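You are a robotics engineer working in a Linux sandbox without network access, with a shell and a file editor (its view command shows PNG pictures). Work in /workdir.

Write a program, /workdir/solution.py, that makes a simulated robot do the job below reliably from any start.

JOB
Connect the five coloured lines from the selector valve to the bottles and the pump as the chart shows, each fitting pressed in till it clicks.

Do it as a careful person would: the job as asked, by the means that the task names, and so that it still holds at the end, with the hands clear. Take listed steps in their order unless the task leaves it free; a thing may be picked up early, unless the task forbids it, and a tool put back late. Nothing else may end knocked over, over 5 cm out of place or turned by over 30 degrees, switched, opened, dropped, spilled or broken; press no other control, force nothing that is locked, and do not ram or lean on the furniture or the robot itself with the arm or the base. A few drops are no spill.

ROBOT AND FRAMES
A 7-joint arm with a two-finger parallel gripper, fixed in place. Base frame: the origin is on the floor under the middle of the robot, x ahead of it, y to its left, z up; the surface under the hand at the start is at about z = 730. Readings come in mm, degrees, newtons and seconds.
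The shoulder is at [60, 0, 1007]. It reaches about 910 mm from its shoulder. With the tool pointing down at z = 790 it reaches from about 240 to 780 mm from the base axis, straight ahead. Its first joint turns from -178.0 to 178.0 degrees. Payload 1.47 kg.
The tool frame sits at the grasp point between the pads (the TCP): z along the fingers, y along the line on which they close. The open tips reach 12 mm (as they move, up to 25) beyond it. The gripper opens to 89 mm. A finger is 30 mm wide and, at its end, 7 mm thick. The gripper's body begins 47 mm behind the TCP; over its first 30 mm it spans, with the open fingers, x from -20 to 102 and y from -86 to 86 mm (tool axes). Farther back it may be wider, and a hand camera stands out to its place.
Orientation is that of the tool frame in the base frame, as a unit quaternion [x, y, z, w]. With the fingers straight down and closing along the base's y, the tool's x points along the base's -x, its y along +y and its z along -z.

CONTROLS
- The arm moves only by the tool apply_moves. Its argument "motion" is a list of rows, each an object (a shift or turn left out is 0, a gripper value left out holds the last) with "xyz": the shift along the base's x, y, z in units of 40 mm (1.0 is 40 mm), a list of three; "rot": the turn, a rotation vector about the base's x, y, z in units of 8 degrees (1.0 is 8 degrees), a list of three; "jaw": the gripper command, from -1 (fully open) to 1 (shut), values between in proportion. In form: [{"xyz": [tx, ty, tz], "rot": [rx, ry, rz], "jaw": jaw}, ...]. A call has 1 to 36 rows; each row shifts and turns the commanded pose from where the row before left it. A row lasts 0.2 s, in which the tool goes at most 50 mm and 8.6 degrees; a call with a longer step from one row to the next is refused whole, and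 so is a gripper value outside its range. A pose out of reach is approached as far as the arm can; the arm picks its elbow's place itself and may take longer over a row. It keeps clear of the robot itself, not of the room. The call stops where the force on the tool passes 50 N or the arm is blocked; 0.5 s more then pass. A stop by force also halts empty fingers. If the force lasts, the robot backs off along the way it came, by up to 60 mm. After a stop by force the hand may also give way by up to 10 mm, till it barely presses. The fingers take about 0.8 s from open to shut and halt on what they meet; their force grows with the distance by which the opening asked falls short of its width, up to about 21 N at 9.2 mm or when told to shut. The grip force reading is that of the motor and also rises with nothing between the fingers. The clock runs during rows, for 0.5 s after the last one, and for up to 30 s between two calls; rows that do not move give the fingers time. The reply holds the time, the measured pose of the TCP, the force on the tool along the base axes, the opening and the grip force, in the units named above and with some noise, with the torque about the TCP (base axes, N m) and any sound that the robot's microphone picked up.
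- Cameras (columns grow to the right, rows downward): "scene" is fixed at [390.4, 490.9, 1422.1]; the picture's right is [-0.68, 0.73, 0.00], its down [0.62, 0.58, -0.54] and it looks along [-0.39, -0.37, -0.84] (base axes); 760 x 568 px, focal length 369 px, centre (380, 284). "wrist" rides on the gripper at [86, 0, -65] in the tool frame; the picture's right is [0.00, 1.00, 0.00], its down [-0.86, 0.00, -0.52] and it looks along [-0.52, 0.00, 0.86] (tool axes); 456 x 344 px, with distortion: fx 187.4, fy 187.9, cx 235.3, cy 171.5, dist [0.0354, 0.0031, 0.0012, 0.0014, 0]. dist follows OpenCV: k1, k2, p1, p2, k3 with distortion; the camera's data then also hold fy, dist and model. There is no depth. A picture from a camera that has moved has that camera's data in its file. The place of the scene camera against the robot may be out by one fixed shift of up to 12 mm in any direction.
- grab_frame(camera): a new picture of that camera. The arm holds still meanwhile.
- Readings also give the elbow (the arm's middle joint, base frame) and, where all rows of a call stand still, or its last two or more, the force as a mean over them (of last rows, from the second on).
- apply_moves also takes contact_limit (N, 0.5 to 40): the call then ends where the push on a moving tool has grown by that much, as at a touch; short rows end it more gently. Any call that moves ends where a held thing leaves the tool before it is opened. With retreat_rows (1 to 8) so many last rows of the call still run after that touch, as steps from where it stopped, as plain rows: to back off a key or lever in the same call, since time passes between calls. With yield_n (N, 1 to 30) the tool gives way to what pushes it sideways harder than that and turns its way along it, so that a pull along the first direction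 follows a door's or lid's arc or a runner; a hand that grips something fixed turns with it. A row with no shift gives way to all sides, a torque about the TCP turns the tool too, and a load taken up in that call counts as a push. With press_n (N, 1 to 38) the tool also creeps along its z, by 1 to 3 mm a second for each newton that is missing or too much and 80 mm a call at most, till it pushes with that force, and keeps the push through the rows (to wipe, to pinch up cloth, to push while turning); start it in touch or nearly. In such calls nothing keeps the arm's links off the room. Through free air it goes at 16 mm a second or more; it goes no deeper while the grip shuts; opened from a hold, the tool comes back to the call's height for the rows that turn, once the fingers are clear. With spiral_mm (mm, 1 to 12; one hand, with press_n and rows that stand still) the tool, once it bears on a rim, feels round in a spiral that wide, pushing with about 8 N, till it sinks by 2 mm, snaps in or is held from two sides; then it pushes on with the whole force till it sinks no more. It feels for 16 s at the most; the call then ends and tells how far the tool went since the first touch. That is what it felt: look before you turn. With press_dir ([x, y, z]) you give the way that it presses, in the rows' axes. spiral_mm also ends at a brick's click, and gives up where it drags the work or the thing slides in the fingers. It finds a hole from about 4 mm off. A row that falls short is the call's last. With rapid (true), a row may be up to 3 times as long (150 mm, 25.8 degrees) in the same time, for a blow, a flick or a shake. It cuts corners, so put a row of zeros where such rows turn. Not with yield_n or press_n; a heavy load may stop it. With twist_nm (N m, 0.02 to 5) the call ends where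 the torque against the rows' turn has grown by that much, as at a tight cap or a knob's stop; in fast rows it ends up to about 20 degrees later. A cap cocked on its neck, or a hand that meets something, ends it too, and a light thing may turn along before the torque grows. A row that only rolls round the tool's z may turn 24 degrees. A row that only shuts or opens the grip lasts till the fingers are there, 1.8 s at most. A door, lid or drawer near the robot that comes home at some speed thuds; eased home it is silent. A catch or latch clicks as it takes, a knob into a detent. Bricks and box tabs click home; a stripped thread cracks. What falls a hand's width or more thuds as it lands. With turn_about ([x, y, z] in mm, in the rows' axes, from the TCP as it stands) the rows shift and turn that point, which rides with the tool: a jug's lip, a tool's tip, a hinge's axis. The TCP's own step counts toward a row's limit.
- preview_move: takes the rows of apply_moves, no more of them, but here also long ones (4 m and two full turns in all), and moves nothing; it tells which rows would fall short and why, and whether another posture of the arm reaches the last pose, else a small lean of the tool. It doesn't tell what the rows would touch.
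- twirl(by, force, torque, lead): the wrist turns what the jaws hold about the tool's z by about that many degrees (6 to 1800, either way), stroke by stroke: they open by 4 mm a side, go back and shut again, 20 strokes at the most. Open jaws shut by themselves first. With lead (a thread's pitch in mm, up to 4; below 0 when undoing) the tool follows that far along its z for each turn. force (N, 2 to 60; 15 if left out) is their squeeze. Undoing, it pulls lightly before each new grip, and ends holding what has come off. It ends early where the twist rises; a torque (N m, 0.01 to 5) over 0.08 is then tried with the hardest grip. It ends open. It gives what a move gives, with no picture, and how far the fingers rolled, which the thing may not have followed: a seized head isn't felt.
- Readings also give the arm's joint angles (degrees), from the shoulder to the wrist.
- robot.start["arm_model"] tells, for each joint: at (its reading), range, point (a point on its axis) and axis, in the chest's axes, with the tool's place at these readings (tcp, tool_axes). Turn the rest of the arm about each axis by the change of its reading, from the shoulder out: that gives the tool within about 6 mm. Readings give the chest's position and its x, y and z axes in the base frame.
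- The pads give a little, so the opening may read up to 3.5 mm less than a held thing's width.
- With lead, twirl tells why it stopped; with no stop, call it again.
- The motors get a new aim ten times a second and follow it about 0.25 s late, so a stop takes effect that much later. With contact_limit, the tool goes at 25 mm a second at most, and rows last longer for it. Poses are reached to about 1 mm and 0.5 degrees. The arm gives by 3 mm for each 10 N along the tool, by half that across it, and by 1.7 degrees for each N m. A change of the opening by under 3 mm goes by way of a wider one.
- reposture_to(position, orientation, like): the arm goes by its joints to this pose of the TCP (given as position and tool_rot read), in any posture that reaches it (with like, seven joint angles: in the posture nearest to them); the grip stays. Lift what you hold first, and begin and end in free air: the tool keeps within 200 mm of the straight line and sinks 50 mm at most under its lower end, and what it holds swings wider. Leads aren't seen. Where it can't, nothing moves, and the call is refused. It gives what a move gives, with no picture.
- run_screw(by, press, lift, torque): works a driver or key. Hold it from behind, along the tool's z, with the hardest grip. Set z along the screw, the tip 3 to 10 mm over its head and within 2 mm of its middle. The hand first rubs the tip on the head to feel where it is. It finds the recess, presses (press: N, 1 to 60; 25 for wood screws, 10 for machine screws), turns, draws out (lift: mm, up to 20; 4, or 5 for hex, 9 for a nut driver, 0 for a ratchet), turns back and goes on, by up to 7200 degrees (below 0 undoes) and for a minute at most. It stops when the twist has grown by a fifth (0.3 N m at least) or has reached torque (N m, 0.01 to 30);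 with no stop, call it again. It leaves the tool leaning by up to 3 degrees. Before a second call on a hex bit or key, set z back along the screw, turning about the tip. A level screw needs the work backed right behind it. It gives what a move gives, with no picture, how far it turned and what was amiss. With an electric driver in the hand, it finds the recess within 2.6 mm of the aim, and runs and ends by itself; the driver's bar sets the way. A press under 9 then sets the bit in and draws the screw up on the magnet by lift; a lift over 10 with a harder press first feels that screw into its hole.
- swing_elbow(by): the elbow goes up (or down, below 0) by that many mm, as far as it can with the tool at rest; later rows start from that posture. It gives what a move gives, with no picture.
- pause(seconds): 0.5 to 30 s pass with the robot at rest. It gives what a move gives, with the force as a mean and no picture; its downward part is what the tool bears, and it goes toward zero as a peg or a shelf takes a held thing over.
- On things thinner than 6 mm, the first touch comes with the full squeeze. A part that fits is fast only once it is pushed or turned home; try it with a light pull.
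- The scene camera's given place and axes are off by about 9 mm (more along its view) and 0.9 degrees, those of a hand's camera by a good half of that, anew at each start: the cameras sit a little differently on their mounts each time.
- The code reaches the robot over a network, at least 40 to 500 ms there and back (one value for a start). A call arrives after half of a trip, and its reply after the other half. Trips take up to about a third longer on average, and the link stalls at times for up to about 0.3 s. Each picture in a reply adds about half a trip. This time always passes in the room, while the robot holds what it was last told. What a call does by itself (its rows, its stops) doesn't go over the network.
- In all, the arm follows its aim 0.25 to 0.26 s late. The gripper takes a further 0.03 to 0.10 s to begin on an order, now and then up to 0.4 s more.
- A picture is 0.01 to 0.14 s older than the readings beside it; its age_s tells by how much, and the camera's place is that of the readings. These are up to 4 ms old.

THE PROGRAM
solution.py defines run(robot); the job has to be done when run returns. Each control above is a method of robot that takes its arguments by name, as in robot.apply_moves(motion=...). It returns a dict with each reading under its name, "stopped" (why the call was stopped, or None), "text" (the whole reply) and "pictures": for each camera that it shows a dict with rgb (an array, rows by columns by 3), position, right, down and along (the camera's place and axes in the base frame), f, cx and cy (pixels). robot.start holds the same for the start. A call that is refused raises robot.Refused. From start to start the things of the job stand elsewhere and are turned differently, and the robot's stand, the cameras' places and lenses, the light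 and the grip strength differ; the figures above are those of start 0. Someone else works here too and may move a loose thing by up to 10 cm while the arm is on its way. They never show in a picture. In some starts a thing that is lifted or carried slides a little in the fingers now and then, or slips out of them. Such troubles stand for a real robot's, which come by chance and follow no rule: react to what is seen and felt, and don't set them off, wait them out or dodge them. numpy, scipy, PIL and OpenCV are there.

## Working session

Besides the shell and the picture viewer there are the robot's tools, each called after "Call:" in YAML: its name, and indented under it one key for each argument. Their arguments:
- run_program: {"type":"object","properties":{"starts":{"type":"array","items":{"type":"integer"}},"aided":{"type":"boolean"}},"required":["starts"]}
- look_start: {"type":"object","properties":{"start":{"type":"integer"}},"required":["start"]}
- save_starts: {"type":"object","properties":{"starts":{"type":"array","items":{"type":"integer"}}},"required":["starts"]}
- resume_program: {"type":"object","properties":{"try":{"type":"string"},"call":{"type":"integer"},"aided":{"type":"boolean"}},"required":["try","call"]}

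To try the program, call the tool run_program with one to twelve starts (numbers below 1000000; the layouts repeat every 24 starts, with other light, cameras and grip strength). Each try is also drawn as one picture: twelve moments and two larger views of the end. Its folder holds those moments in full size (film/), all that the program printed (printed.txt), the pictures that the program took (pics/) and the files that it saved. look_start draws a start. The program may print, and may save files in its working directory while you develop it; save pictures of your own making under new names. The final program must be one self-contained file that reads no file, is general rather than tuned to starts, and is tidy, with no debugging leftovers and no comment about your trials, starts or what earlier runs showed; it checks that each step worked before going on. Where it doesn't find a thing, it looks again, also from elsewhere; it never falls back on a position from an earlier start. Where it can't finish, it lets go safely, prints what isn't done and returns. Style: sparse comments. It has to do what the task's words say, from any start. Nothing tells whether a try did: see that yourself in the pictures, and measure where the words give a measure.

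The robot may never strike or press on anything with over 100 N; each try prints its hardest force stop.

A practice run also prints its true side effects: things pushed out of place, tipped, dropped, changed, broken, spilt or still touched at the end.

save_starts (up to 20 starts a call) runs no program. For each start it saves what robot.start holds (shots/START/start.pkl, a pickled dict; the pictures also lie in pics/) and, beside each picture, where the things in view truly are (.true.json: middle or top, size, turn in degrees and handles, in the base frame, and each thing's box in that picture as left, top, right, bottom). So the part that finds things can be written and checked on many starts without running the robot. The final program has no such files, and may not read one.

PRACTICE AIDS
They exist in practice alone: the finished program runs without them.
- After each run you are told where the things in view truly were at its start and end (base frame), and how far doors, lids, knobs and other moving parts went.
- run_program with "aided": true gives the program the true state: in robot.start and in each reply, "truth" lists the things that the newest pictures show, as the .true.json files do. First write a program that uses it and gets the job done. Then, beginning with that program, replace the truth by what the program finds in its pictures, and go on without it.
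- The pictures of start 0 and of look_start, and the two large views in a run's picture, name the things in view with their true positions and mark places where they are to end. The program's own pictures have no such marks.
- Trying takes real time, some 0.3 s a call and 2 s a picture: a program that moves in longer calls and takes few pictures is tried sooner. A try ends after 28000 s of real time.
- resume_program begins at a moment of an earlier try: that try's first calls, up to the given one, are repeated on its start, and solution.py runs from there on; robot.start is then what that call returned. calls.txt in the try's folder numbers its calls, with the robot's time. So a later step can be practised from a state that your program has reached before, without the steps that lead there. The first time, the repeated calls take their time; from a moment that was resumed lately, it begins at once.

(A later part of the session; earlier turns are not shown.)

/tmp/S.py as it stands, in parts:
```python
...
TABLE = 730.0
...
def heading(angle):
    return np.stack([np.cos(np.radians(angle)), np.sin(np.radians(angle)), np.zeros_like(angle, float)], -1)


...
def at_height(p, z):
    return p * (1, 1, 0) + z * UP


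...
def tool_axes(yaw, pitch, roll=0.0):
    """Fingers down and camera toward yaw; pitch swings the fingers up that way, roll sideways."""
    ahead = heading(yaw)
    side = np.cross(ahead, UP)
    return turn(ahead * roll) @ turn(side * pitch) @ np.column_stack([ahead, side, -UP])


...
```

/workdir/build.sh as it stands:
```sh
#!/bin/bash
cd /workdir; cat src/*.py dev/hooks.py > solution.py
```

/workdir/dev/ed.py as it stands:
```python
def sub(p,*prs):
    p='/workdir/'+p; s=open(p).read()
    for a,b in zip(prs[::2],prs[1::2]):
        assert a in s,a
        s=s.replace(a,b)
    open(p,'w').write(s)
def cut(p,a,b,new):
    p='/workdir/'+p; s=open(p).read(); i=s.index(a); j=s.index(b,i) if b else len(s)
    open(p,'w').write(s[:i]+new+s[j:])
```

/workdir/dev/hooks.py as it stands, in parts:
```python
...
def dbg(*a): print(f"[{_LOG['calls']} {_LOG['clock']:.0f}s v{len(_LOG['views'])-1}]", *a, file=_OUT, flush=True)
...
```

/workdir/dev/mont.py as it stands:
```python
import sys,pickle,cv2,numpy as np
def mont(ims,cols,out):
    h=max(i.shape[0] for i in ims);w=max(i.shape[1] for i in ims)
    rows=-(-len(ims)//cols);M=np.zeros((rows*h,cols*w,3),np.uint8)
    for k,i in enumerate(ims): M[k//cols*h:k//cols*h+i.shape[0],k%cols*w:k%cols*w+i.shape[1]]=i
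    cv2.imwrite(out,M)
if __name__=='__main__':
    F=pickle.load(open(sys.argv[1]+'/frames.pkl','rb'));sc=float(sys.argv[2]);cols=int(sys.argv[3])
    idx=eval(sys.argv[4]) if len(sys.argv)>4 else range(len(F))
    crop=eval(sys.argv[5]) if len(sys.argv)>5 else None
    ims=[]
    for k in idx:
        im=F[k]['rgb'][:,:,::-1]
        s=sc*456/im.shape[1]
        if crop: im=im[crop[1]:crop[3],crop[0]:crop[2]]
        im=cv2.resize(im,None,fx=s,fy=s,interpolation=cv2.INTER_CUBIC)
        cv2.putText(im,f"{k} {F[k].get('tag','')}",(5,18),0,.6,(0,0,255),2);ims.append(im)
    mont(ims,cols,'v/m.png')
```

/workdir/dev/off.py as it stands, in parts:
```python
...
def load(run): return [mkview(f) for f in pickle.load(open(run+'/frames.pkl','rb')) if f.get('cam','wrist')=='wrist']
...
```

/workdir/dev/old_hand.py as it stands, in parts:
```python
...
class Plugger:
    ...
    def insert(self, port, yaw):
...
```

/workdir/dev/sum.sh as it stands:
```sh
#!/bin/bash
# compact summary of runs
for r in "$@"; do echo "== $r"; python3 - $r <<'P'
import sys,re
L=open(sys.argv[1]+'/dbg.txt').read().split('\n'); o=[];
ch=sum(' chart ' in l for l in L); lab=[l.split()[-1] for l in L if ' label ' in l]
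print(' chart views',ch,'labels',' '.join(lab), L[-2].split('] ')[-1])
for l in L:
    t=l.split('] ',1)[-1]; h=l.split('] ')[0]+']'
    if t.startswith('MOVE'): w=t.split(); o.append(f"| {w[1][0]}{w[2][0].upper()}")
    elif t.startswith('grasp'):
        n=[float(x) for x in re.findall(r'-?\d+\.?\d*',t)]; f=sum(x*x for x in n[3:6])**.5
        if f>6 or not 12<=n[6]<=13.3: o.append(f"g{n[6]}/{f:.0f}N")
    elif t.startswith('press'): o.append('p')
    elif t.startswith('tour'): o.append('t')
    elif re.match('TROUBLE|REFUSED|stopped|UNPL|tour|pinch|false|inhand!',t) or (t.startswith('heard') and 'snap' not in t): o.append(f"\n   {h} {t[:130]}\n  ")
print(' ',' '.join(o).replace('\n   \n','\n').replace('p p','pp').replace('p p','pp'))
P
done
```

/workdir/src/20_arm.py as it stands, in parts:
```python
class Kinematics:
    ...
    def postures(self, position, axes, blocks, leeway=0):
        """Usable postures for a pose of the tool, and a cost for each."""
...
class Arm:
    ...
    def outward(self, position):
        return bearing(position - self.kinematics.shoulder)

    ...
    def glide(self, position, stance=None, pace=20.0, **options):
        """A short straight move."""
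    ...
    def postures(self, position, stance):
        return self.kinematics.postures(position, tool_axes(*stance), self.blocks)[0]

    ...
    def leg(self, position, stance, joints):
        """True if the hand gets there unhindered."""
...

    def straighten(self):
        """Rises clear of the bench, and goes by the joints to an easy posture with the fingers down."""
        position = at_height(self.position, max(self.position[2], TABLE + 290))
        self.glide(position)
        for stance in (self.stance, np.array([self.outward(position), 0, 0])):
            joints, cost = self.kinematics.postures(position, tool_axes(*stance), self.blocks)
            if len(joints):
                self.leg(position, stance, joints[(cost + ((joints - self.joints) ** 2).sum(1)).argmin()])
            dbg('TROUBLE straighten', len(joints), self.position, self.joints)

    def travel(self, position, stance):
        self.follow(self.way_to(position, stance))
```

Call:
resume_program:
  try: "056_start4125"
  call: 869

```text
start 4125: the program ran to its end; ended at 1617 s after 137 calls; force stops 0; side effects: none; picture: runs/057_start4125/film.png
truly, at the start (base frame, mm): red line middle [208.0, 331.0, 732.0]; red fitting middle [65.0, 471.0, 736.0], turned 45.0 degrees; red fitting middle [350.0, 191.0, 736.0], turned 45.0 degrees; white line middle [253.0, 343.0, 732.0]; white fitting middle [106.0, 478.0, 736.0], turned 51.0 degrees; white fitting middle [393.0, 200.0, 736.0], turned 43.0 degrees; yellow line middle [217.0, 411.0, 732.0]; yellow fitting middle [61.0, 537.0, 736.0], turned 56.0 degrees; yellow fitting middle [369.0, 280.0, 736.0], turned 50.0 degrees; blue line middle [296.0, 381.0, 732.0]; blue fitting middle [169.0, 536.0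, 736.0], turned 39.0 degrees; blue fitting middle [422.0, 226.0, 736.0], turned 38.0 degrees; green line middle [293.0, 478.0, 732.0]; green fitting middle [147.0, 614.0, 736.0], turned 47.0 degrees; green fitting middle [440.0, 342.0, 736.0], turned 47.0 degrees; tip rack middle [711.0, 209.0, 757.0], turned -45.0 degrees
truly, at the end (base frame, mm): red line middle [394.0, 591.0, 883.0]; red fitting middle [296.0, 614.0, 850.0], turned 60.0 degrees; red fitting middle [361.0, 560.0, 800.0], turned -121.0 degrees; white line middle [404.0, 487.0, 823.0]; white fitting middle [405.0, 554.0, 800.0], turned 1.0 degrees; white fitting middle [428.0, 418.0, 840.0], turned -155.0 degrees; yellow line middle [451.0, 401.0, 909.0]; yellow fitting middle [412.0, 509.0, 800.0], turned 39.0 degrees; yellow fitting middle [494.0, 268.0, 850.0], turned -75.0 degrees; blue line middle [286.0, 609.0, 816.0]; blue fitting middle [236.0, 674.0, 850.0], turned 68.0 degrees; blue fitting middle [341.0, 521.0, 800.0], turned -96.0 degrees; green line middle [453.0, 421.0, 819.0]; green fitting middle [372.0, 489.0, 800.0], turned -141.0 degrees; green fitting middle [514.0, 383.0, 850.0], turned -124.0 degrees
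```

```bash
cd /workdir && cat runs/057_*/dbg.txt | cut -c1-170 | head -30; grep -E "seen|pinch|MOVE white" runs/056_start4127/dbg.txt | head -16 | cut -c1-200
```

```text
[0 0s v-1] tour (array([324.58, 262.09, 730.  ]), 360, np.float64(44.87442906507556), 20) the arm has no way there
[0 0s v-1] tour (array([225.83, 375.44, 730.  ]), 385, np.float64(44.87442906507556), 5) the arm has no way there
[0 0s v-1] tour (array([112.91, 474.68, 730.  ]), 360, np.float64(44.87442906507556), 20) the arm has no way there
[2 1400s v-1] posture [ 85.  16. -34. 154.  21. -71.   4.] [124.7, 73.0, -92.3, 156.9, -5.9, -62.1, 75.7]
[2 1400s v-1] TROUBLE straighten 54 [ 443.6  341.  1020.3] [124.7  73.  -92.3 156.9  -5.9 -62.1  75.7]
[3 1406s v-1] TROUBLE straighten 66 [ 443.3  341.2 1019.9] [ 73.    8.2 -33.7  99.9   4.7  73.4  -3.5]
[15 1422s v2] seen {'green': [([-272, -174, 6], -163, 0, 0.84)]}
[15 1422s v2] MOVE green 5 grip (20, 0) hi [-237, -138, 77] via [-215, -105, 80] front [-131, 31, 117] yaw -28
[27 1439s v4] close 0.85 [-0.13 -0.81  0.33] 0
[27 1439s v4] fresh 0.83 [-0.16 -0.76 -0.19] 0 0
[31 1448s v4] touch [ 0.35 -0.07  0.16] [-0.12 -0.06  0.08]
[32 1450s v4] grasp [ 0.45 -0.17  0.26] [ 0.27 -0.09  0.25] 12.3
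[54 1482s v6] press -2.2/2.6 -2.0/4.7 -1.9/8.9 [0.17 0.24] 12.3
[62 1496s v6] press -2.1/2.2 -2.0/6.8 [-0.11  0.62] 12.3
[72 1512s v6] press -2.2/1.2 -1.9/5.9 -1.8/10.3 [0.28 1.2 ] 12.3
[78 1522s v6] press -2.3/3.4 -2.2/7.7 [0.46 0.69] 12.3
[86 1535s v6] press -2.2/3.6 -2.0/7.6 [0.45 0.27] 12.3
[97 1553s v6] heard snap
[97 1553s v6] press -1.2/1.2 -0.1/2.9 1.4/4.0 2.4/6.8 3.0/7.7 3.8/9.4 6.7/8.1 [-0.4  -0.33] 12.3
[105 1566s v6] pull [-0.71 -0.06 -4.7 ] 0.1
[112 1578s v6] home [-0.58 -1.03 11.95] -1.9
[137 1616s v9] real time 156 cpu 7 MB 233
[104 151s v15] seen {'red': [([-258, 137, 5], 98, 0, 0.89)], 'yellow': [([-234, -258, 5], -92, 0, 0.87), ([-181, 136, 6], 84, 0, 0.86)], 'white': [([-228, 198, 6], 92, 0, 0.79), ([-241, -201, 6], -93,
[104 151s v15] MOVE white pump grip (16, 0) hi [-210, -182, 112] via [-180, -175, 150] front [-146, -72, 155] yaw -21
[194 328s v22] seen {'white': [([-214, 125, 7], 122, 0, 0.71)]}
[219 368s v28] seen {'white': [([-214, 126, 7], 123, 0, 0.71)]}
[229 392s v29] pinch 22 65 [148.46 554.94 769.67] [1.56 0.   0.  ] 2.5 [-0.09  0.16 -0.09] True
[252 426s v33] seen {'white': [([-215, 134, 8], 131, 0, 0.64)]}
[281 471s v39] seen {'white': [([-215, 134, 8], 131, 1, 0.63)]}
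[291 495s v40] pinch 20 66 [131.29 569.88 768.34] [-0.98  0.    0.  ] 2.4 [-0.03  0.04  0.11] True
[315 530s v44] seen {'white': [([-207, 139, 9], 129, 17, 0.63)]}
[344 574s v50] seen {'white': [([-207, 139, 9], 128, 16, 0.6)]}
[354 597s v51] pinch 24 66 [155.39 575.93 777.65] [-1.56  0.    0.  ] 2.3 [-0.09  0.4  -0.25] True
[383 638s v55] seen {'white': []}
[412 684s v61] seen {'white': []}
[422 708s v62] pinch 16 70 [106.5  537.94 769.93] [14.26  0.    0.  ] 2.7 [-0.18 -0.13 -0.13] False
[450 750s v66] seen {'white': [([-138, 83, 9], -17, 0, 0.65)]}
[450 750s v66] MOVE white 3 grip (20, 0) hi [-148, 78, 77] via [-145, 70, 80] front [-72, 0, 117] yaw 0
```

```bash
cd /workdir && python3 - <<'E'
import sys; sys.path.insert(0,'dev')
from ed import *
p='src/20_arm.py'
cut(p,'    def straighten(self):','    def travel(self','''    def straighten(self):
        """Rises clear of the bench, and goes by the joints to an easy posture with the fingers down."""
        height, stance = max(self.position[2], TABLE + 290), np.array([self.outward(self.position), 0, 0])
        self.glide(at_height(self.position, height))
        position = at_height(self.kinematics.shoulder + 480 * heading(stance[0]), height)
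        joints, cost = self.kinematics.postures(position, tool_axes(*stance), self.blocks)
        if len(joints):
            self.leg(position, stance, joints[(cost + ((joints - self.joints) ** 2).sum(1)).argmin()])
        dbg('TROUBLE straighten', len(joints), self.position, self.joints)

''')
E
./build.sh
```

```text
(no output)
```

Call:
run_program:
  starts: [4131,4136,4138,4139,4141,4142,4143,4149]

```text
start 4131: the program ran to its end; ended at 1890 s after 1315 calls; force stops 0; side effects: none; picture: runs/058_start4131/film.png
truly, at the start (base frame, mm): red line middle [138.0, 409.0, 732.0]; red fitting middle [8.0, 560.0, 736.0], turned 41.0 degrees; red fitting middle [269.0, 258.0, 736.0], turned 41.0 degrees; white line middle [262.0, 456.0, 733.0]; white fitting middle [153.0, 624.0, 736.0], turned 37.0 degrees; white fitting middle [364.0, 284.0, 736.0], turned 32.0 degrees; yellow line middle [161.0, 459.0, 732.0]; yellow fitting middle [32.0, 612.0, 736.0], turned 40.0 degrees; yellow fitting middle [290.0, 307.0, 736.0], turned 40.0 degrees; blue line middle [206.0, 516.0, 732.0]; blue fitting middle [66.0, 657.0, 736.0], turned 44.0 degrees; blue fitting middle [346.0, 377.0, 736.0], turned 36.0 degrees; green line middle [237.0, 559.0, 732.0]; green fitting middle [104.0, 709.0, 736.0], turned 42.0 degrees; green fitting middle [369.0, 410.0, 736.0], turned 42.0 degrees
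truly, at the end (base frame, mm): red line middle [325.0, 666.0, 875.0]; red fitting middle [225.0, 685.0, 850.0], turned 68.0 degrees; red fitting middle [290.0, 631.0, 800.0], turned -121.0 degrees; white line middle [355.0, 582.0, 862.0]; white fitting middle [357.0, 488.0, 840.0], turned 40.0 degrees; white fitting middle [335.0, 625.0, 800.0], turned 113.0 degrees; yellow line middle [426.0, 474.0, 871.0]; yellow fitting middle [341.0, 580.0, 800.0], turned 53.0 degrees; yellow fitting middle [423.0, 339.0, 850.0], turned -161.0 degrees; blue line middle [216.0, 680.0, 816.0]; blue fitting middle [165.0, 745.0, 850.0], turned 67.0 degrees; blue fitting middle [270.0, 592.0, 800.0], turned -82.0 degrees; green line middle [392.0, 474.0, 840.0]; green fitting middle [302.0, 560.0, 800.0], turned -179.0 degrees; green fitting middle [443.0, 453.0, 850.0], turned -125.0 degrees; manifold cover middle [46.0, 902.0, 739.0], turned -45.0 degrees
All five lines are connected.

start 4136: the program ran to its end; ended at 1370 s after 1035 calls; force stops 0; side effects: none; picture: runs/058_start4136/film.png
truly, at the start (base frame, mm): red line middle [97.0, 458.0, 732.0]; red fitting middle [-46.0, 598.0, 736.0], turned 46.0 degrees; red fitting middle [241.0, 319.0, 736.0], turned 46.0 degrees; white line middle [168.0, 467.0, 732.0]; white fitting middle [27.0, 607.0, 736.0], turned 46.0 degrees; white fitting middle [319.0, 337.0, 736.0], turned 45.0 degrees; yellow line middle [127.0, 531.0, 733.0]; yellow fitting middle [-12.0, 673.0, 736.0], turned 45.0 degrees; yellow fitting middle [223.0, 363.0, 736.0], turned 11.0 degrees; blue line middle [172.0, 551.0, 732.0]; blue fitting middle [30.0, 692.0, 736.0], turned 45.0 degrees; blue fitting middle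 [313.0, 409.0, 736.0], turned 45.0 degrees; green line middle [189.0, 585.0, 732.0]; green fitting middle [48.0, 727.0, 736.0], turned 45.0 degrees; green fitting middle [331.0, 444.0, 736.0], turned 45.0 degrees
truly, at the end (base frame, mm): red line middle [266.0, 684.0, 850.0]; red fitting middle [190.0, 721.0, 850.0], turned 66.0 degrees; red fitting middle [255.0, 667.0, 800.0], turned -112.0 degrees; white line middle [355.0, 623.0, 896.0]; white fitting middle [299.0, 660.0, 800.0], turned 54.0 degrees; white fitting middle [322.0, 524.0, 840.0], turned -134.0 degrees; yellow line middle [393.0, 506.0, 860.0]; yellow fitting middle [306.0, 615.0, 800.0], turned 50.0 degrees; yellow fitting middle [388.0, 374.0, 850.0], turned -162.0 degrees; blue line middle [183.0, 714.0, 816.0]; blue fitting middle [130.0, 781.0, 850.0], turned 69.0 degrees; blue fitting middle [235.0, 627.0, 800.0], turned -75.0 degrees; green line middle [357.0, 526.0, 823.0]; green fitting middle [266.0, 595.0, 800.0], turned -31.0 degrees; green fitting middle [409.0, 489.0, 850.0], turned -126.0 degrees; line chart middle [521.0, 722.0, 863.0], turned -40.0 degrees
All five lines are connected.

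start 4138: the program ran to its end; ended at 1524 s after 1125 calls; force stops 0; side effects: none; picture: runs/058_start4138/film.png
truly, at the start (base frame, mm): red line middle [298.0, 352.0, 732.0]; red fitting middle [159.0, 495.0, 736.0], turned 44.0 degrees; red fitting middle [437.0, 208.0, 736.0], turned 44.0 degrees; white line middle [246.0, 433.0, 732.0]; white fitting middle [112.0, 581.0, 736.0], turned 42.0 degrees; white fitting middle [380.0, 284.0, 736.0], turned 42.0 degrees; yellow line middle [279.0, 462.0, 732.0]; yellow fitting middle [137.0, 604.0, 736.0], turned 45.0 degrees; yellow fitting middle [420.0, 321.0, 736.0], turned 45.0 degrees; blue line middle [313.0, 480.0, 732.0]; blue fitting middle [172.0, 622.0, 736.0], turned 45.0 degrees; blue fitting middle [455.0, 339.0, 736.0], turned 45.0 degrees; green line middle [350.0, 520.0, 732.0]; green fitting middle [212.0, 665.0, 736.0], turned 44.0 degrees; green fitting middle [488.0, 375.0, 736.0], turned 44.0 degrees
truly, at the end (base frame, mm): red line middle [407.0, 599.0, 846.0]; red fitting middle [332.0, 650.0, 850.0], turned 67.0 degrees; red fitting middle [396.0, 596.0, 800.0], turned -121.0 degrees; white line middle [499.0, 551.0, 893.0]; white fitting middle [441.0, 589.0, 800.0], turned 53.0 degrees; white fitting middle [463.0, 453.0, 840.0], turned -148.0 degrees; yellow line middle [470.0, 408.0, 828.0]; yellow fitting middle [447.0, 545.0, 800.0], turned 45.0 degrees; yellow fitting middle [530.0, 303.0, 850.0], turned -83.0 degrees; blue line middle [322.0, 655.0, 829.0]; blue fitting middle [271.0, 710.0, 850.0], turned 68.0 degrees; blue fitting middle [376.0, 556.0, 800.0], turned -89.0 degrees; green line middle [488.0, 472.0, 864.0]; green fitting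 middle [549.0, 418.0, 850.0], turned 68.0 degrees; green fitting middle [407.0, 524.0, 800.0], turned -178.0 degrees; manifold cover middle [152.0, 866.0, 739.0], turned -45.0 degrees
All five lines are connected.

start 4139: the program ran to its end; ended at 1731 s after 1007 calls; force stops 0; side effects: none; picture: runs/058_start4139/film.png
truly, at the start (base frame, mm): red line middle [175.0, 373.0, 732.0]; red fitting middle [30.0, 511.0, 736.0], turned 46.0 degrees; red fitting middle [320.0, 235.0, 736.0], turned 46.0 degrees; white line middle [225.0, 392.0, 732.0]; white fitting middle [84.0, 534.0, 736.0], turned 45.0 degrees; white fitting middle [367.0, 251.0, 736.0], turned 45.0 degrees; yellow line middle [243.0, 427.0, 732.0]; yellow fitting middle [102.0, 568.0, 736.0], turned 45.0 degrees; yellow fitting middle [385.0, 286.0, 736.0], turned 45.0 degrees; blue line middle [278.0, 445.0, 732.0]; blue fitting middle [136.0, 586.0, 736.0], turned 45.0 degrees; blue fitting middle [419.0, 303.0, 736.0], turned 45.0 degrees; green line middle [295.0, 479.0, 732.0]; green fitting middle [154.0, 621.0, 736.0], turned 45.0 degrees; green fitting middle [437.0, 338.0, 736.0], turned 45.0 degrees
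truly, at the end (base frame, mm): red line middle [373.0, 577.0, 858.0]; red fitting middle [296.0, 614.0, 850.0], turned 60.0 degrees; red fitting middle [361.0, 560.0, 800.0], turned -118.0 degrees; white line middle [471.0, 512.0, 885.0]; white fitting middle [405.0, 554.0, 800.0], turned 47.0 degrees; white fitting middle [428.0, 418.0, 840.0], turned -155.0 degrees; yellow line middle [435.0, 376.0, 825.0]; yellow fitting middle [412.0, 510.0, 800.0], turned 39.0 degrees; yellow fitting middle [494.0, 268.0, 850.0], turned -78.0 degrees; blue line middle [284.0, 614.0, 817.0]; blue fitting middle [236.0, 674.0, 850.0], turned 68.0 degrees; blue fitting middle [341.0, 521.0, 800.0], turned -50.0 degrees; green line middle [464.0, 433.0, 858.0]; green fitting middle [514.0, 382.0, 850.0], turned 51.0 degrees; green fitting middle [372.0, 489.0, 800.0], turned 174.0 degrees; manifold cover middle [117.0, 831.0, 739.0], turned -45.0 degrees
All five lines are connected.

start 4141: the program ran to its end; ended at 1470 s after 1048 calls; force stops 0; side effects: none; picture: runs/058_start4141/film.png
truly, at the start (base frame, mm): red line middle [249.0, 376.0, 732.0]; red fitting middle [116.0, 526.0, 736.0], turned 42.0 degrees; red fitting middle [382.0, 227.0, 736.0], turned 42.0 degrees; white line middle [214.0, 458.0, 732.0]; white fitting middle [70.0, 595.0, 736.0], turned 46.0 degrees; white fitting middle [360.0, 320.0, 736.0], turned 46.0 degrees; yellow line middle [243.0, 498.0, 732.0]; yellow fitting middle [102.0, 639.0, 736.0], turned 45.0 degrees; yellow fitting middle [385.0, 356.0, 736.0], turned 45.0 degrees; blue line middle [278.0, 515.0, 732.0]; blue fitting middle [136.0, 657.0, 736.0], turned 45.0 degrees; blue fitting middle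 [419.0, 374.0, 736.0], turned 45.0 degrees; green line middle [289.0, 559.0, 732.0]; green fitting middle [145.0, 698.0, 736.0], turned 46.0 degrees; green fitting middle [433.0, 420.0, 736.0], turned 46.0 degrees
truly, at the end (base frame, mm): red line middle [374.0, 648.0, 861.0]; red fitting middle [296.0, 685.0, 850.0], turned 69.0 degrees; red fitting middle [361.0, 631.0, 800.0], turned -120.0 degrees; white line middle [471.0, 585.0, 881.0]; white fitting middle [405.0, 624.0, 800.0], turned 54.0 degrees; white fitting middle [428.0, 489.0, 840.0], turned -140.0 degrees; yellow line middle [435.0, 450.0, 828.0]; yellow fitting middle [412.0, 580.0, 800.0], turned 53.0 degrees; yellow fitting middle [494.0, 338.0, 850.0], turned -76.0 degrees; blue line middle [283.0, 688.0, 822.0]; blue fitting middle [236.0, 745.0, 850.0], turned 68.0 degrees; blue fitting middle [341.0, 592.0, 800.0], turned -37.0 degrees; green line middle [456.0, 492.0, 818.0]; green fitting middle [514.0, 453.0, 850.0], turned 61.0 degrees; green fitting middle [372.0, 560.0, 800.0], turned 91.0 degrees; manifold cover middle [117.0, 902.0, 739.0], turned -45.0 degrees
All five lines are connected.

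start 4142: the program ran to its end; ended at 1444 s after 1090 calls; force stops 0; side effects: none; picture: runs/058_start4142/film.png
truly, at the start (base frame, mm): red line middle [141.0, 360.0, 732.0]; red fitting middle [-9.0, 493.0, 736.0], turned 48.0 degrees; red fitting middle [291.0, 228.0, 736.0], turned 48.0 degrees; white line middle [106.0, 432.0, 732.0]; white fitting middle [-35.0, 574.0, 736.0], turned 45.0 degrees; white fitting middle [247.0, 290.0, 736.0], turned 45.0 degrees; yellow line middle [143.0, 454.0, 732.0]; yellow fitting middle [5.0, 599.0, 736.0], turned 44.0 degrees; yellow fitting middle [281.0, 309.0, 736.0], turned 44.0 degrees; blue line middle [167.0, 485.0, 732.0]; blue fitting middle [27.0, 628.0, 736.0], turned 44.0 degrees; blue fitting middle [307.0, 342.0, 736.0], turned 44.0 degrees; green line middle [203.0, 506.0, 732.0]; green fitting middle [63.0, 650.0, 736.0], turned 44.0 degrees; green fitting middle [342.0, 363.0, 736.0], turned 44.0 degrees
truly, at the end (base frame, mm): red line middle [264.0, 595.0, 842.0]; red fitting middle [190.0, 650.0, 850.0], turned 66.0 degrees; red fitting middle [255.0, 596.0, 800.0], turned -121.0 degrees; white line middle [369.0, 543.0, 882.0]; white fitting middle [300.0, 589.0, 800.0], turned 8.0 degrees; white fitting middle [322.0, 453.0, 840.0], turned -150.0 degrees; yellow line middle [390.0, 427.0, 860.0]; yellow fitting middle [306.0, 545.0, 800.0], turned 4.0 degrees; yellow fitting middle [388.0, 303.0, 850.0], turned -175.0 degrees; blue line middle [177.0, 649.0, 814.0]; blue fitting middle [130.0, 710.0, 850.0], turned 67.0 degrees; blue fitting middle [235.0, 556.0, 800.0], turned -37.0 degrees; green line middle [354.0, 456.0, 819.0]; green fitting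 middle [266.0, 525.0, 800.0], turned -45.0 degrees; green fitting middle [408.0, 418.0, 850.0], turned -122.0 degrees; manifold cover middle [11.0, 866.0, 739.0], turned -45.0 degrees
All five lines are connected.

start 4143: the program ran to its end; ended at 1793 s after 1070 calls; force stops 0; side effects: none; picture: runs/058_start4143/film.png
truly, at the start (base frame, mm): red line middle [144.0, 400.0, 732.0]; red fitting middle [0.0, 539.0, 736.0], turned 46.0 degrees; red fitting middle [289.0, 262.0, 736.0], turned 46.0 degrees; white line middle [231.0, 388.0, 732.0]; white fitting middle [97.0, 535.0, 736.0], turned 42.0 degrees; white fitting middle [366.0, 240.0, 736.0], turned 42.0 degrees; yellow line middle [205.0, 448.0, 732.0]; yellow fitting middle [65.0, 591.0, 736.0], turned 44.0 degrees; yellow fitting middle [344.0, 304.0, 736.0], turned 44.0 degrees; blue line middle [229.0, 491.0, 732.0]; blue fitting middle [84.0, 629.0, 736.0], turned 46.0 degrees; blue fitting middle [374.0, 353.0, 736.0], turned 46.0 degrees; green line middle [268.0, 514.0, 732.0]; green fitting middle [125.0, 654.0, 736.0], turned 45.0 degrees; green fitting middle [410.0, 373.0, 736.0], turned 45.0 degrees
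truly, at the end (base frame, mm): red line middle [341.0, 596.0, 848.0]; red fitting middle [261.0, 650.0, 850.0], turned 67.0 degrees; red fitting middle [326.0, 596.0, 800.0], turned -120.0 degrees; white line middle [432.0, 550.0, 888.0]; white fitting middle [370.0, 589.0, 800.0], turned 54.0 degrees; white fitting middle [393.0, 453.0, 840.0], turned -148.0 degrees; yellow line middle [463.0, 434.0, 860.0]; yellow fitting middle [377.0, 545.0, 800.0], turned 47.0 degrees; yellow fitting middle [459.0, 303.0, 850.0], turned -168.0 degrees; blue line middle [247.0, 651.0, 818.0]; blue fitting middle [201.0, 710.0, 850.0], turned 69.0 degrees; blue fitting middle [305.0, 556.0, 800.0], turned -43.0 degrees; green line middle [426.0, 438.0, 838.0]; green fitting middle [337.0, 525.0, 800.0], turned 175.0 degrees; green fitting middle [479.0, 418.0, 850.0], turned -124.0 degrees; manifold cover middle [81.0, 866.0, 739.0], turned -45.0 degrees
All five lines are connected.

start 4149: the program ran to its end; ended at 1541 s after 1024 calls; force stops 0; side effects: none; picture: runs/058_start4149/film.png
truly, at the start (base frame, mm): red line middle [208.0, 331.0, 732.0]; red fitting middle [65.0, 471.0, 736.0], turned 45.0 degrees; red fitting middle [350.0, 191.0, 736.0], turned 45.0 degrees; white line middle [253.0, 343.0, 732.0]; white fitting middle [106.0, 478.0, 736.0], turned 51.0 degrees; white fitting middle [393.0, 200.0, 736.0], turned 43.0 degrees; yellow line middle [217.0, 411.0, 732.0]; yellow fitting middle [61.0, 537.0, 736.0], turned 56.0 degrees; yellow fitting middle [369.0, 280.0, 736.0], turned 50.0 degrees; blue line middle [296.0, 381.0, 732.0]; blue fitting middle [169.0, 536.0, 736.0], turned 39.0 degrees; blue fitting middle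 [422.0, 226.0, 736.0], turned 38.0 degrees; green line middle [293.0, 478.0, 732.0]; green fitting middle [147.0, 614.0, 736.0], turned 47.0 degrees; green fitting middle [440.0, 342.0, 736.0], turned 47.0 degrees
truly, at the end (base frame, mm): red line middle [393.0, 591.0, 885.0]; red fitting middle [296.0, 614.0, 850.0], turned 60.0 degrees; red fitting middle [361.0, 560.0, 800.0], turned -120.0 degrees; white line middle [402.0, 485.0, 823.0]; white fitting middle [405.0, 554.0, 800.0], turned 1.0 degrees; white fitting middle [428.0, 418.0, 840.0], turned -155.0 degrees; yellow line middle [454.0, 402.0, 908.0]; yellow fitting middle [412.0, 510.0, 800.0], turned 38.0 degrees; blue line middle [286.0, 609.0, 816.0]; blue fitting middle [236.0, 674.0, 850.0], turned 67.0 degrees; blue fitting middle [341.0, 521.0, 800.0], turned -96.0 degrees; green line middle [461.0, 420.0, 825.0]; green fitting middle [372.0, 489.0, 800.0], turned -96.0 degrees; manifold cover middle [117.0, 831.0, 739.0], turned -45.0 degrees; stopcock middle [240.0, 873.0, 753.0], turned -45.0 degrees; stopcock middle [214.0, 899.0, 753.0], turned -45.0 degrees
All five lines are connected.
```

```bash
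cd /workdir && dev/sum.sh runs/058_* | grep -v "chart views" | cut -c1-260
```

```text
== runs/058_start4131
  | yB p | y4 p | rB p | r2 p | wP g12.8/8N p 
   [516 721s v48] heard pop
   [516 721s v48] TROUBLE clear port [-26.83  -8.01   0.  ] [26.83  8.01  0.  ]
   p 
   [616 874s v49] heard pop
   [616 874s v49] TROUBLE clear port [  0.8  -27.99   0.  ] [-0.8  27.99  0.  ]
   p 
   [716 1027s v50] heard pop
   [716 1027s v50] TROUBLE clear port [-14.68  23.84   0.  ] [ 14.68 -23.84   0.  ]
   p | w3 p | bB p | b1 p | gB 
   [1154 1670s v78] REFUSED reposture_to it found no way there; nothing moved
   p | g5 p
== runs/058_start4136
  | yB p | y4 p | wP p | w3 p | rB p | r2 p | bB pp | b1 p | gB pp | g5 p t
== runs/058_start4138
  | yB p | y4 p | wP p | w3 p | rB p | r2 p | bB p | b1 p 
   [894 1218s v80] pinch 8 66 [239.22 636.99 755.2 ] [-73.13   0.     0.  ] 3.0 [ 0.3  -0.16 -0.15] True
   | gB p | g5 p
== runs/058_start4139
  | yB p t t t 
   [174 294s v19] TROUBLE straighten 68 [ 498.   196.5 1019.7] [  3.9   0.4  20.3 107.8  -0.1  71.8   0. ]
   | y4 p | wP p | w3 p | rB p | r2 p | bB p | b1 p | gB p | g5 p
== runs/058_start4141
  | yB p t t t 
   [176 244s v19] TROUBLE straighten 68 [ 467.4  253.9 1020.5] [ 19.9   0.4  12.1 107.7   0.   72.   -0.2]
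   | y4 p | wP p | w3 p | rB p | r2 p | bB p | b1 p | gB pp | g5 p
== runs/058_start4142
  | yB p | y4 p | wP g12.7/12N p | w3 p | rB p | r2 p | bB p | b1 p | gB p 
   [954 1279s v86] pinch 2 35 [176.96 573.16 760.43] [148.06  20.    -6.  ] 12.8 [-1.53 -1.76  2.1 ] True
   | g5 p
== runs/058_start4143
  
   [80 108s v11] false port Port(kind='pump', point=array([410.04, 496.06, 830.  ]), yaw=0.0, name='', colour='', plugged=False)
   | yB p | y4 p | wP p | w3 p | rB pp | r2 p | bB p | b1 p | gB p | g5 p
== runs/058_start4149
  | wP p | w3 p | yB g12.5/10N p t t t 
   [354 536s v34] TROUBLE straighten 68 [ 498.3  195.8 1019.9] [ 11.7   0.5  12.5 107.6  -0.2  72.1   0.3]
   | y4 p | rB p | r2 p | bB p | b1 p | gB p t t t 
   [903 1374s v76] TROUBLE straighten 68 [ 417.8  319.1 1020.1] [ 82.7   0.  -41.  108.2   0.   71.5   0. ]
   | g5 p
```

```bash
cd /workdir && grep -A40 "MOVE white pump" runs/058_start4131/dbg.txt | grep -E "MOVE|press|home" | head -6 | cut -c1-190; grep -A40 "MOVE white 3" runs/056_start4126/dbg.txt | grep -E "MOVE|press|home" | head -4 | cut -c1-190; python3 dev/depths.py 056 058 | head -8 | cut -c1-150; python3 - <<'E'
import sys; sys.path.insert(0,'dev')
import pickle,cv2
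from mont import mont
F=[f for f in pickle.load(open('runs/058_start4131/frames.pkl','rb')) if 490<f['call']<810]
mont([cv2.resize(f['rgb'][60:320,90:380,::-1],None,fx=1.4,fy=1.4,interpolation=cv2.INTER_CUBIC) for f in F[:4]],4,'v/m.png')
E
```

```text
[449 621s v44] MOVE white pump grip (16, 0) hi [-290, 60, 390] via [-110, 70, 220] front [-140, -60, 155] yaw -28
[509 711s v48] press -0.7/0.2 1.3/1.0 2.7/1.5 3.2/3.6 4.7/5.0 5.3/6.8 6.3/8.8 8.3/9.7 8.5/10.5 9.3/14.0 9.6/16.3 9.8/19.0 [ 0.04 -0.05] 12.2
[607 860s v49] press -0.6/0.5 1.3/0.9 2.8/2.9 3.8/4.0 4.9/5.6 5.8/8.2 6.8/10.5 8.6/10.2 8.8/13.5 9.4/16.2 9.7/18.4 [-0.16 -0.25] 12.4
[707 1013s v50] press -0.7/0.4 1.5/1.2 2.8/2.6 3.3/3.8 5.0/6.0 5.9/7.8 6.4/9.0 8.4/9.4 8.8/11.8 9.4/15.2 9.7/17.2 9.9/20.0 [-0.36 -0.75] 12.2
[807 1166s v51] press -0.3/0.6 1.2/1.4 2.8/3.2 3.6/4.3 5.4/6.9 5.9/8.6 6.7/10.6 9.4/9.0 [-0.36 -0.55] 12.5
[825 1193s v51] home [-0.11 -0.49 11.33] -1.5
[367 536s v39] MOVE white 3 grip (20, 0) hi [-159, 108, 77] via [-145, 105, 80] front [-71, 27, 117] yaw -14
[415 605s v43] press 0.2/0.4 1.3/1.3 2.6/2.9 3.5/4.0 4.3/5.7 4.9/7.6 5.9/9.1 8.6/8.4 [-0.04 -0.01] 12.4
[519 768s v44] press -1.0/0.1 0.9/1.3 2.5/3.0 3.3/3.9 4.0/4.4 4.8/6.6 5.3/7.9 6.2/9.9 10.1/8.5 [-0.04  0.29] 12.4
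[537 796s v44] home [-0.14  0.   11.49] -0.8
159 [ 8.4  9.1  9.6 10.3 10.7 11.3 11.9 12.2 12.8]
home-preclick [1.3 1.7 1.9 3.9 4.2 4.5 4.8 5.  5.1]
jump2 [3.3 3.4 3.5 3.8 4.1 4.4 4.6 4.8 5.1]
jump1 [0.5 0.9 1.5 2.8 3.3 3.6 3.9 4.1 4.3]
shallowest
056_4124 524 rb home 8.4@12 j2 3.6 j1 3.2 df -2.3 12.6 0.9/4.0 2.1/5.3 3.1/7.3 3.6/8.5 4.0/10.6 7.2/8.3
056_4127 600 yb home 9.0@11 j2 3.7 j1 2.6 df -2.1 12.4 1.3/2.7 2.7/4.5 3.2/6.2 4.1/8.1 5.2/10.7 7.8/8.6
056_4125 239 w3 home 9.1@11 j2 4.6 j1 3.8 df -2.0 12.6 2.3/4.5 2.8/6.1 3.7/8.2 4.2/9.0 5.0/10.6 8.8/8.6
```

View /workdir/v/m.png

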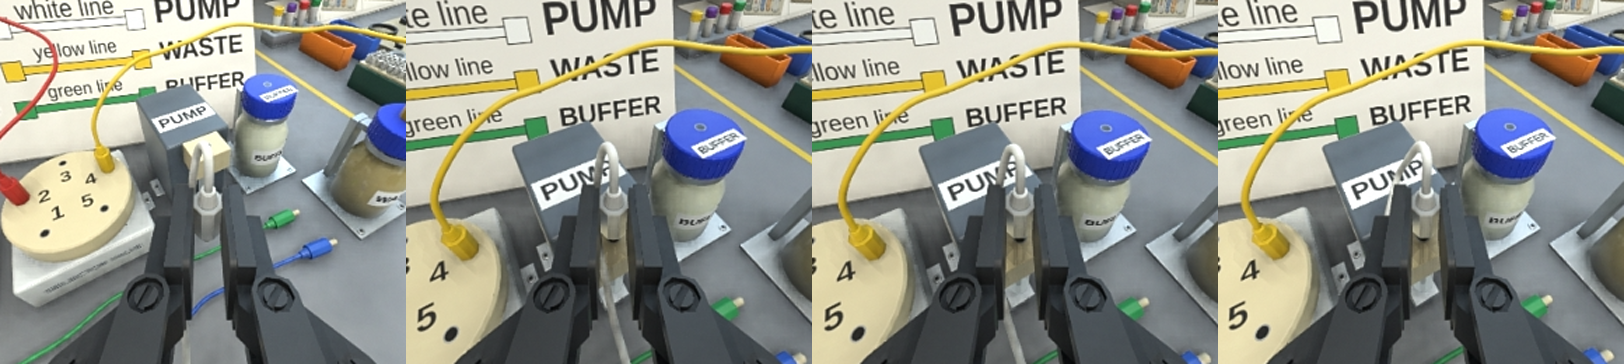

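```bash
cd /workdir && ls && cat final.py && wc -l src/*.py && cat src/90_run.py
```

```text
build.sh
dev
final.py
pics
runs
shots
solution.py
src
start0
v
import glob,re
s=''.join(open(f).read() for f in sorted(glob.glob('/workdir/src/*.py')))
s=s.replace('except Trouble as e:','except Trouble:')
s=''.join(l for l in s.splitlines(True) if not re.match(r'\s*(dbg\(|info\(|report\(|trace = \[\]|trace\.append)',l))
assert not re.search(r'dbg|_LOG|\binfo\(|report\(',s)
compile(s,'s','exec'); open('/workdir/solution.py','w').write(s.rstrip()+'\n')
  157 src/10_geom.py
  201 src/20_arm.py
  145 src/30_view.py
  103 src/40_ports.py
   92 src/50_read.py
  213 src/60_lines.py
  119 src/70_bench.py
  203 src/75_plan.py
  252 src/80_hand.py
  138 src/90_run.py
 1623 total
class Job:
    """Looks, does the next thing, and looks again until every line is connected."""

    def __init__(self, arm):
        self.arm, self.camera = arm, Camera(arm)
        self.bench = Bench(arm, self.camera)
        info(ports=[(p.kind, p.point, p.name) for p in self.bench.ports], yaw=self.bench.yaw)
        self.setbacks, self.misses, self.tried = dict.fromkeys(COLOURS, 0), [], []
        survey = self.look_over()
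        if not all(survey.fittings.values()):
            survey = self.look_over(widely=True)
        if not any(survey.fittings.values()):
            raise Trouble("the lines were not found")
        self.planner = Planner(arm, self.bench, survey)
        self.hand = Hand(arm, self.camera, self.planner)

    def ports(self, colour):
        return [port for port in self.bench.ports if port.colour == colour]

    def open_lines(self):
        return [colour for colour in COLOURS if not all(port.plugged for port in self.ports(colour))]

    def look_over(self, widely=False):
        bench = self.bench
        aims = [(-225, 150, 360, 20), (-215, 0, 385, 5), (-225, -150, 360, 20)]
        if (self.arm.position - bench.valve) @ heading(bench.yaw + 90) < 0:
            aims.reverse()
        if widely:
            aims += [(-200, -310, 400, 15), (-20, -170, 440, 28), (0, 50, 440, 28), (-120, 290, 420, 25)]
        info(step='overview', round=_LOG['calls'])
        aims = [(bench.place(ahead, left), far, bench.yaw, pitch) for ahead, left, far, pitch in aims]
        views = list(self.camera.tour(aims))
        if len(views) < 2:
            self.arm.straighten()
            views = list(self.camera.tour(aims))
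        if len(views) < 2:
            raise Trouble("the arm cannot get to where it sees the bench")
        for port in bench.ports:
            if port.plugged and sum(locate_port(view, port.kind, port.point, 2) is not None for view in views) > 1:
                dbg('UNPLUGGED', port)
                port.plugged = False
        self.arm.blocks = bench.blocks + [Block(port.point, port.point[2] + BODY + CONE, BODY_R)
                                          for port in bench.ports if port.plugged]
        free_ends = {colour: sum(not port.plugged for port in self.ports(colour)) for colour in self.open_lines()}
        return Survey(views, bench, free_ends)

    def next_lines(self):
        """A line that is half done; else those whose valve ports are farthest back, since a fitting bars the way past it."""
        lines = [colour for colour in self.open_lines() if self.setbacks[colour] < 10]
        depth = {colour: self.ports(colour)[0].point @ heading(self.bench.yaw) for colour in lines}
        return ([colour for colour in lines if any(port.plugged for port in self.ports(colour))][:1]
                or [colour for colour in lines if depth[colour] > max(depth.values()) - 35])

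    def anchor(self, colour, end):
        """What holds a line's other end in place, and how far from it this end likes to lie."""
        plugged = [port.point for port in self.ports(colour) if port.plugged]
        return (plugged[0], 285) if plugged else (end, TUBE)

    def best_move(self, lines):
        survey = self.planner.survey
        fittings = [fitting for colour in lines for fitting in survey.fittings[colour] if self.missed(fitting) < 2]
        if min(self.setbacks[colour] for colour in lines) < 3:
            fittings = [fitting for fitting in fittings if not doubles_back(survey.line_from(fitting), 2)]
        else:
            # As a last resort the hand may brush hanging tubes aside.
            survey.hanging = Cloud([])
        moves = [self.planner.move(fitting, port, partner) for fitting in fittings
                 for port, partner in itertools.permutations(self.ports(fitting.colour)) if not port.plugged]
        report(self, lines, moves, min(filter(None, moves), key=self.reluctance, default=None))
        return min(filter(None, moves), key=self.reluctance, default=None)

    def missed(self, fitting):
        return sum(apart(fitting.centre, spot) < 15 for spot in self.misses)

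    def reluctance(self, move):
        fitting = move.fitting
        return move.cost + 10 * self.setbacks[fitting.colour] + 60 * self.missed(fitting) + 300 * max(0.72 - fitting.quality, 0)

    def step(self, lines):
        move = self.best_move(lines)
        if not move:
            self.planner.survey = self.look_over(widely=True)
            move = self.best_move(lines)
        colour = move.fitting.colour if move else min(lines, key=self.setbacks.get)
        try:
            if move:
                self.hand.plug(move)
                return
            self.bring_out(colour)
        except Trouble as trouble:
            print(f"{colour} line: {trouble}")
            dbg('TROUBLE', trouble)
            if move:
                self.misses.append(move.fitting.centre)
            if self.hand.held and self.arm.opening > 1:
                self.hand.put_back()
            self.hand.let_go()
        self.setbacks[colour] += 1

    def bring_out(self, colour):
        """Moves an end that cannot be grasped for plugging into the open."""
        planner, survey = self.planner, self.planner.survey
        ends, options = survey.fittings[colour], []
        lines = [survey.line_from(end) for end in ends]
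        if not ends:
            tube = survey.whole_tube(colour)
            lines = [max(tube, tube[::-1], key=lambda line: np.linalg.norm(line[0] - self.anchor(colour, self.bench.valve)[0]))]
        for line in lines:
            anchor, distance = self.anchor(colour, line[-1])
            pinch = planner.pinch(colour, line, survey.clutter(*ends), self.tried) or planner.pinch(colour, line, [], self.tried)
            if pinch:
                options.append((line, pinch, anchor, planner.best_spot(colour, anchor, distance, line[0])))
        if not options:
            self.misses, self.tried = [], []
            raise Trouble("there is no room to get hold of it")
        line, pinch, anchor, spot = min(options, key=lambda option: option[1][0])
        self.tried.append(line[pinch[0]])
        self.hand.fetch(line, pinch, anchor, spot, bool(ends))

    def work(self):
        for _ in range(40):
            lines = self.next_lines()
            if not lines:
                break
            self.step(lines)
            self.planner.survey = self.look_over(widely=not self.open_lines())


def run(robot):
    arm, job = Arm(robot), None
    try:
        job = Job(arm)
        job.work()
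    except (Trouble, robot.Refused) as trouble:
        print(f"Stopped: {trouble}")
        arm.jaws(AJAR)
    left = job.open_lines() if job else COLOURS
    print(f"Not connected: the {', '.join(left)} line(s)." if left else "All five lines are connected.")
```

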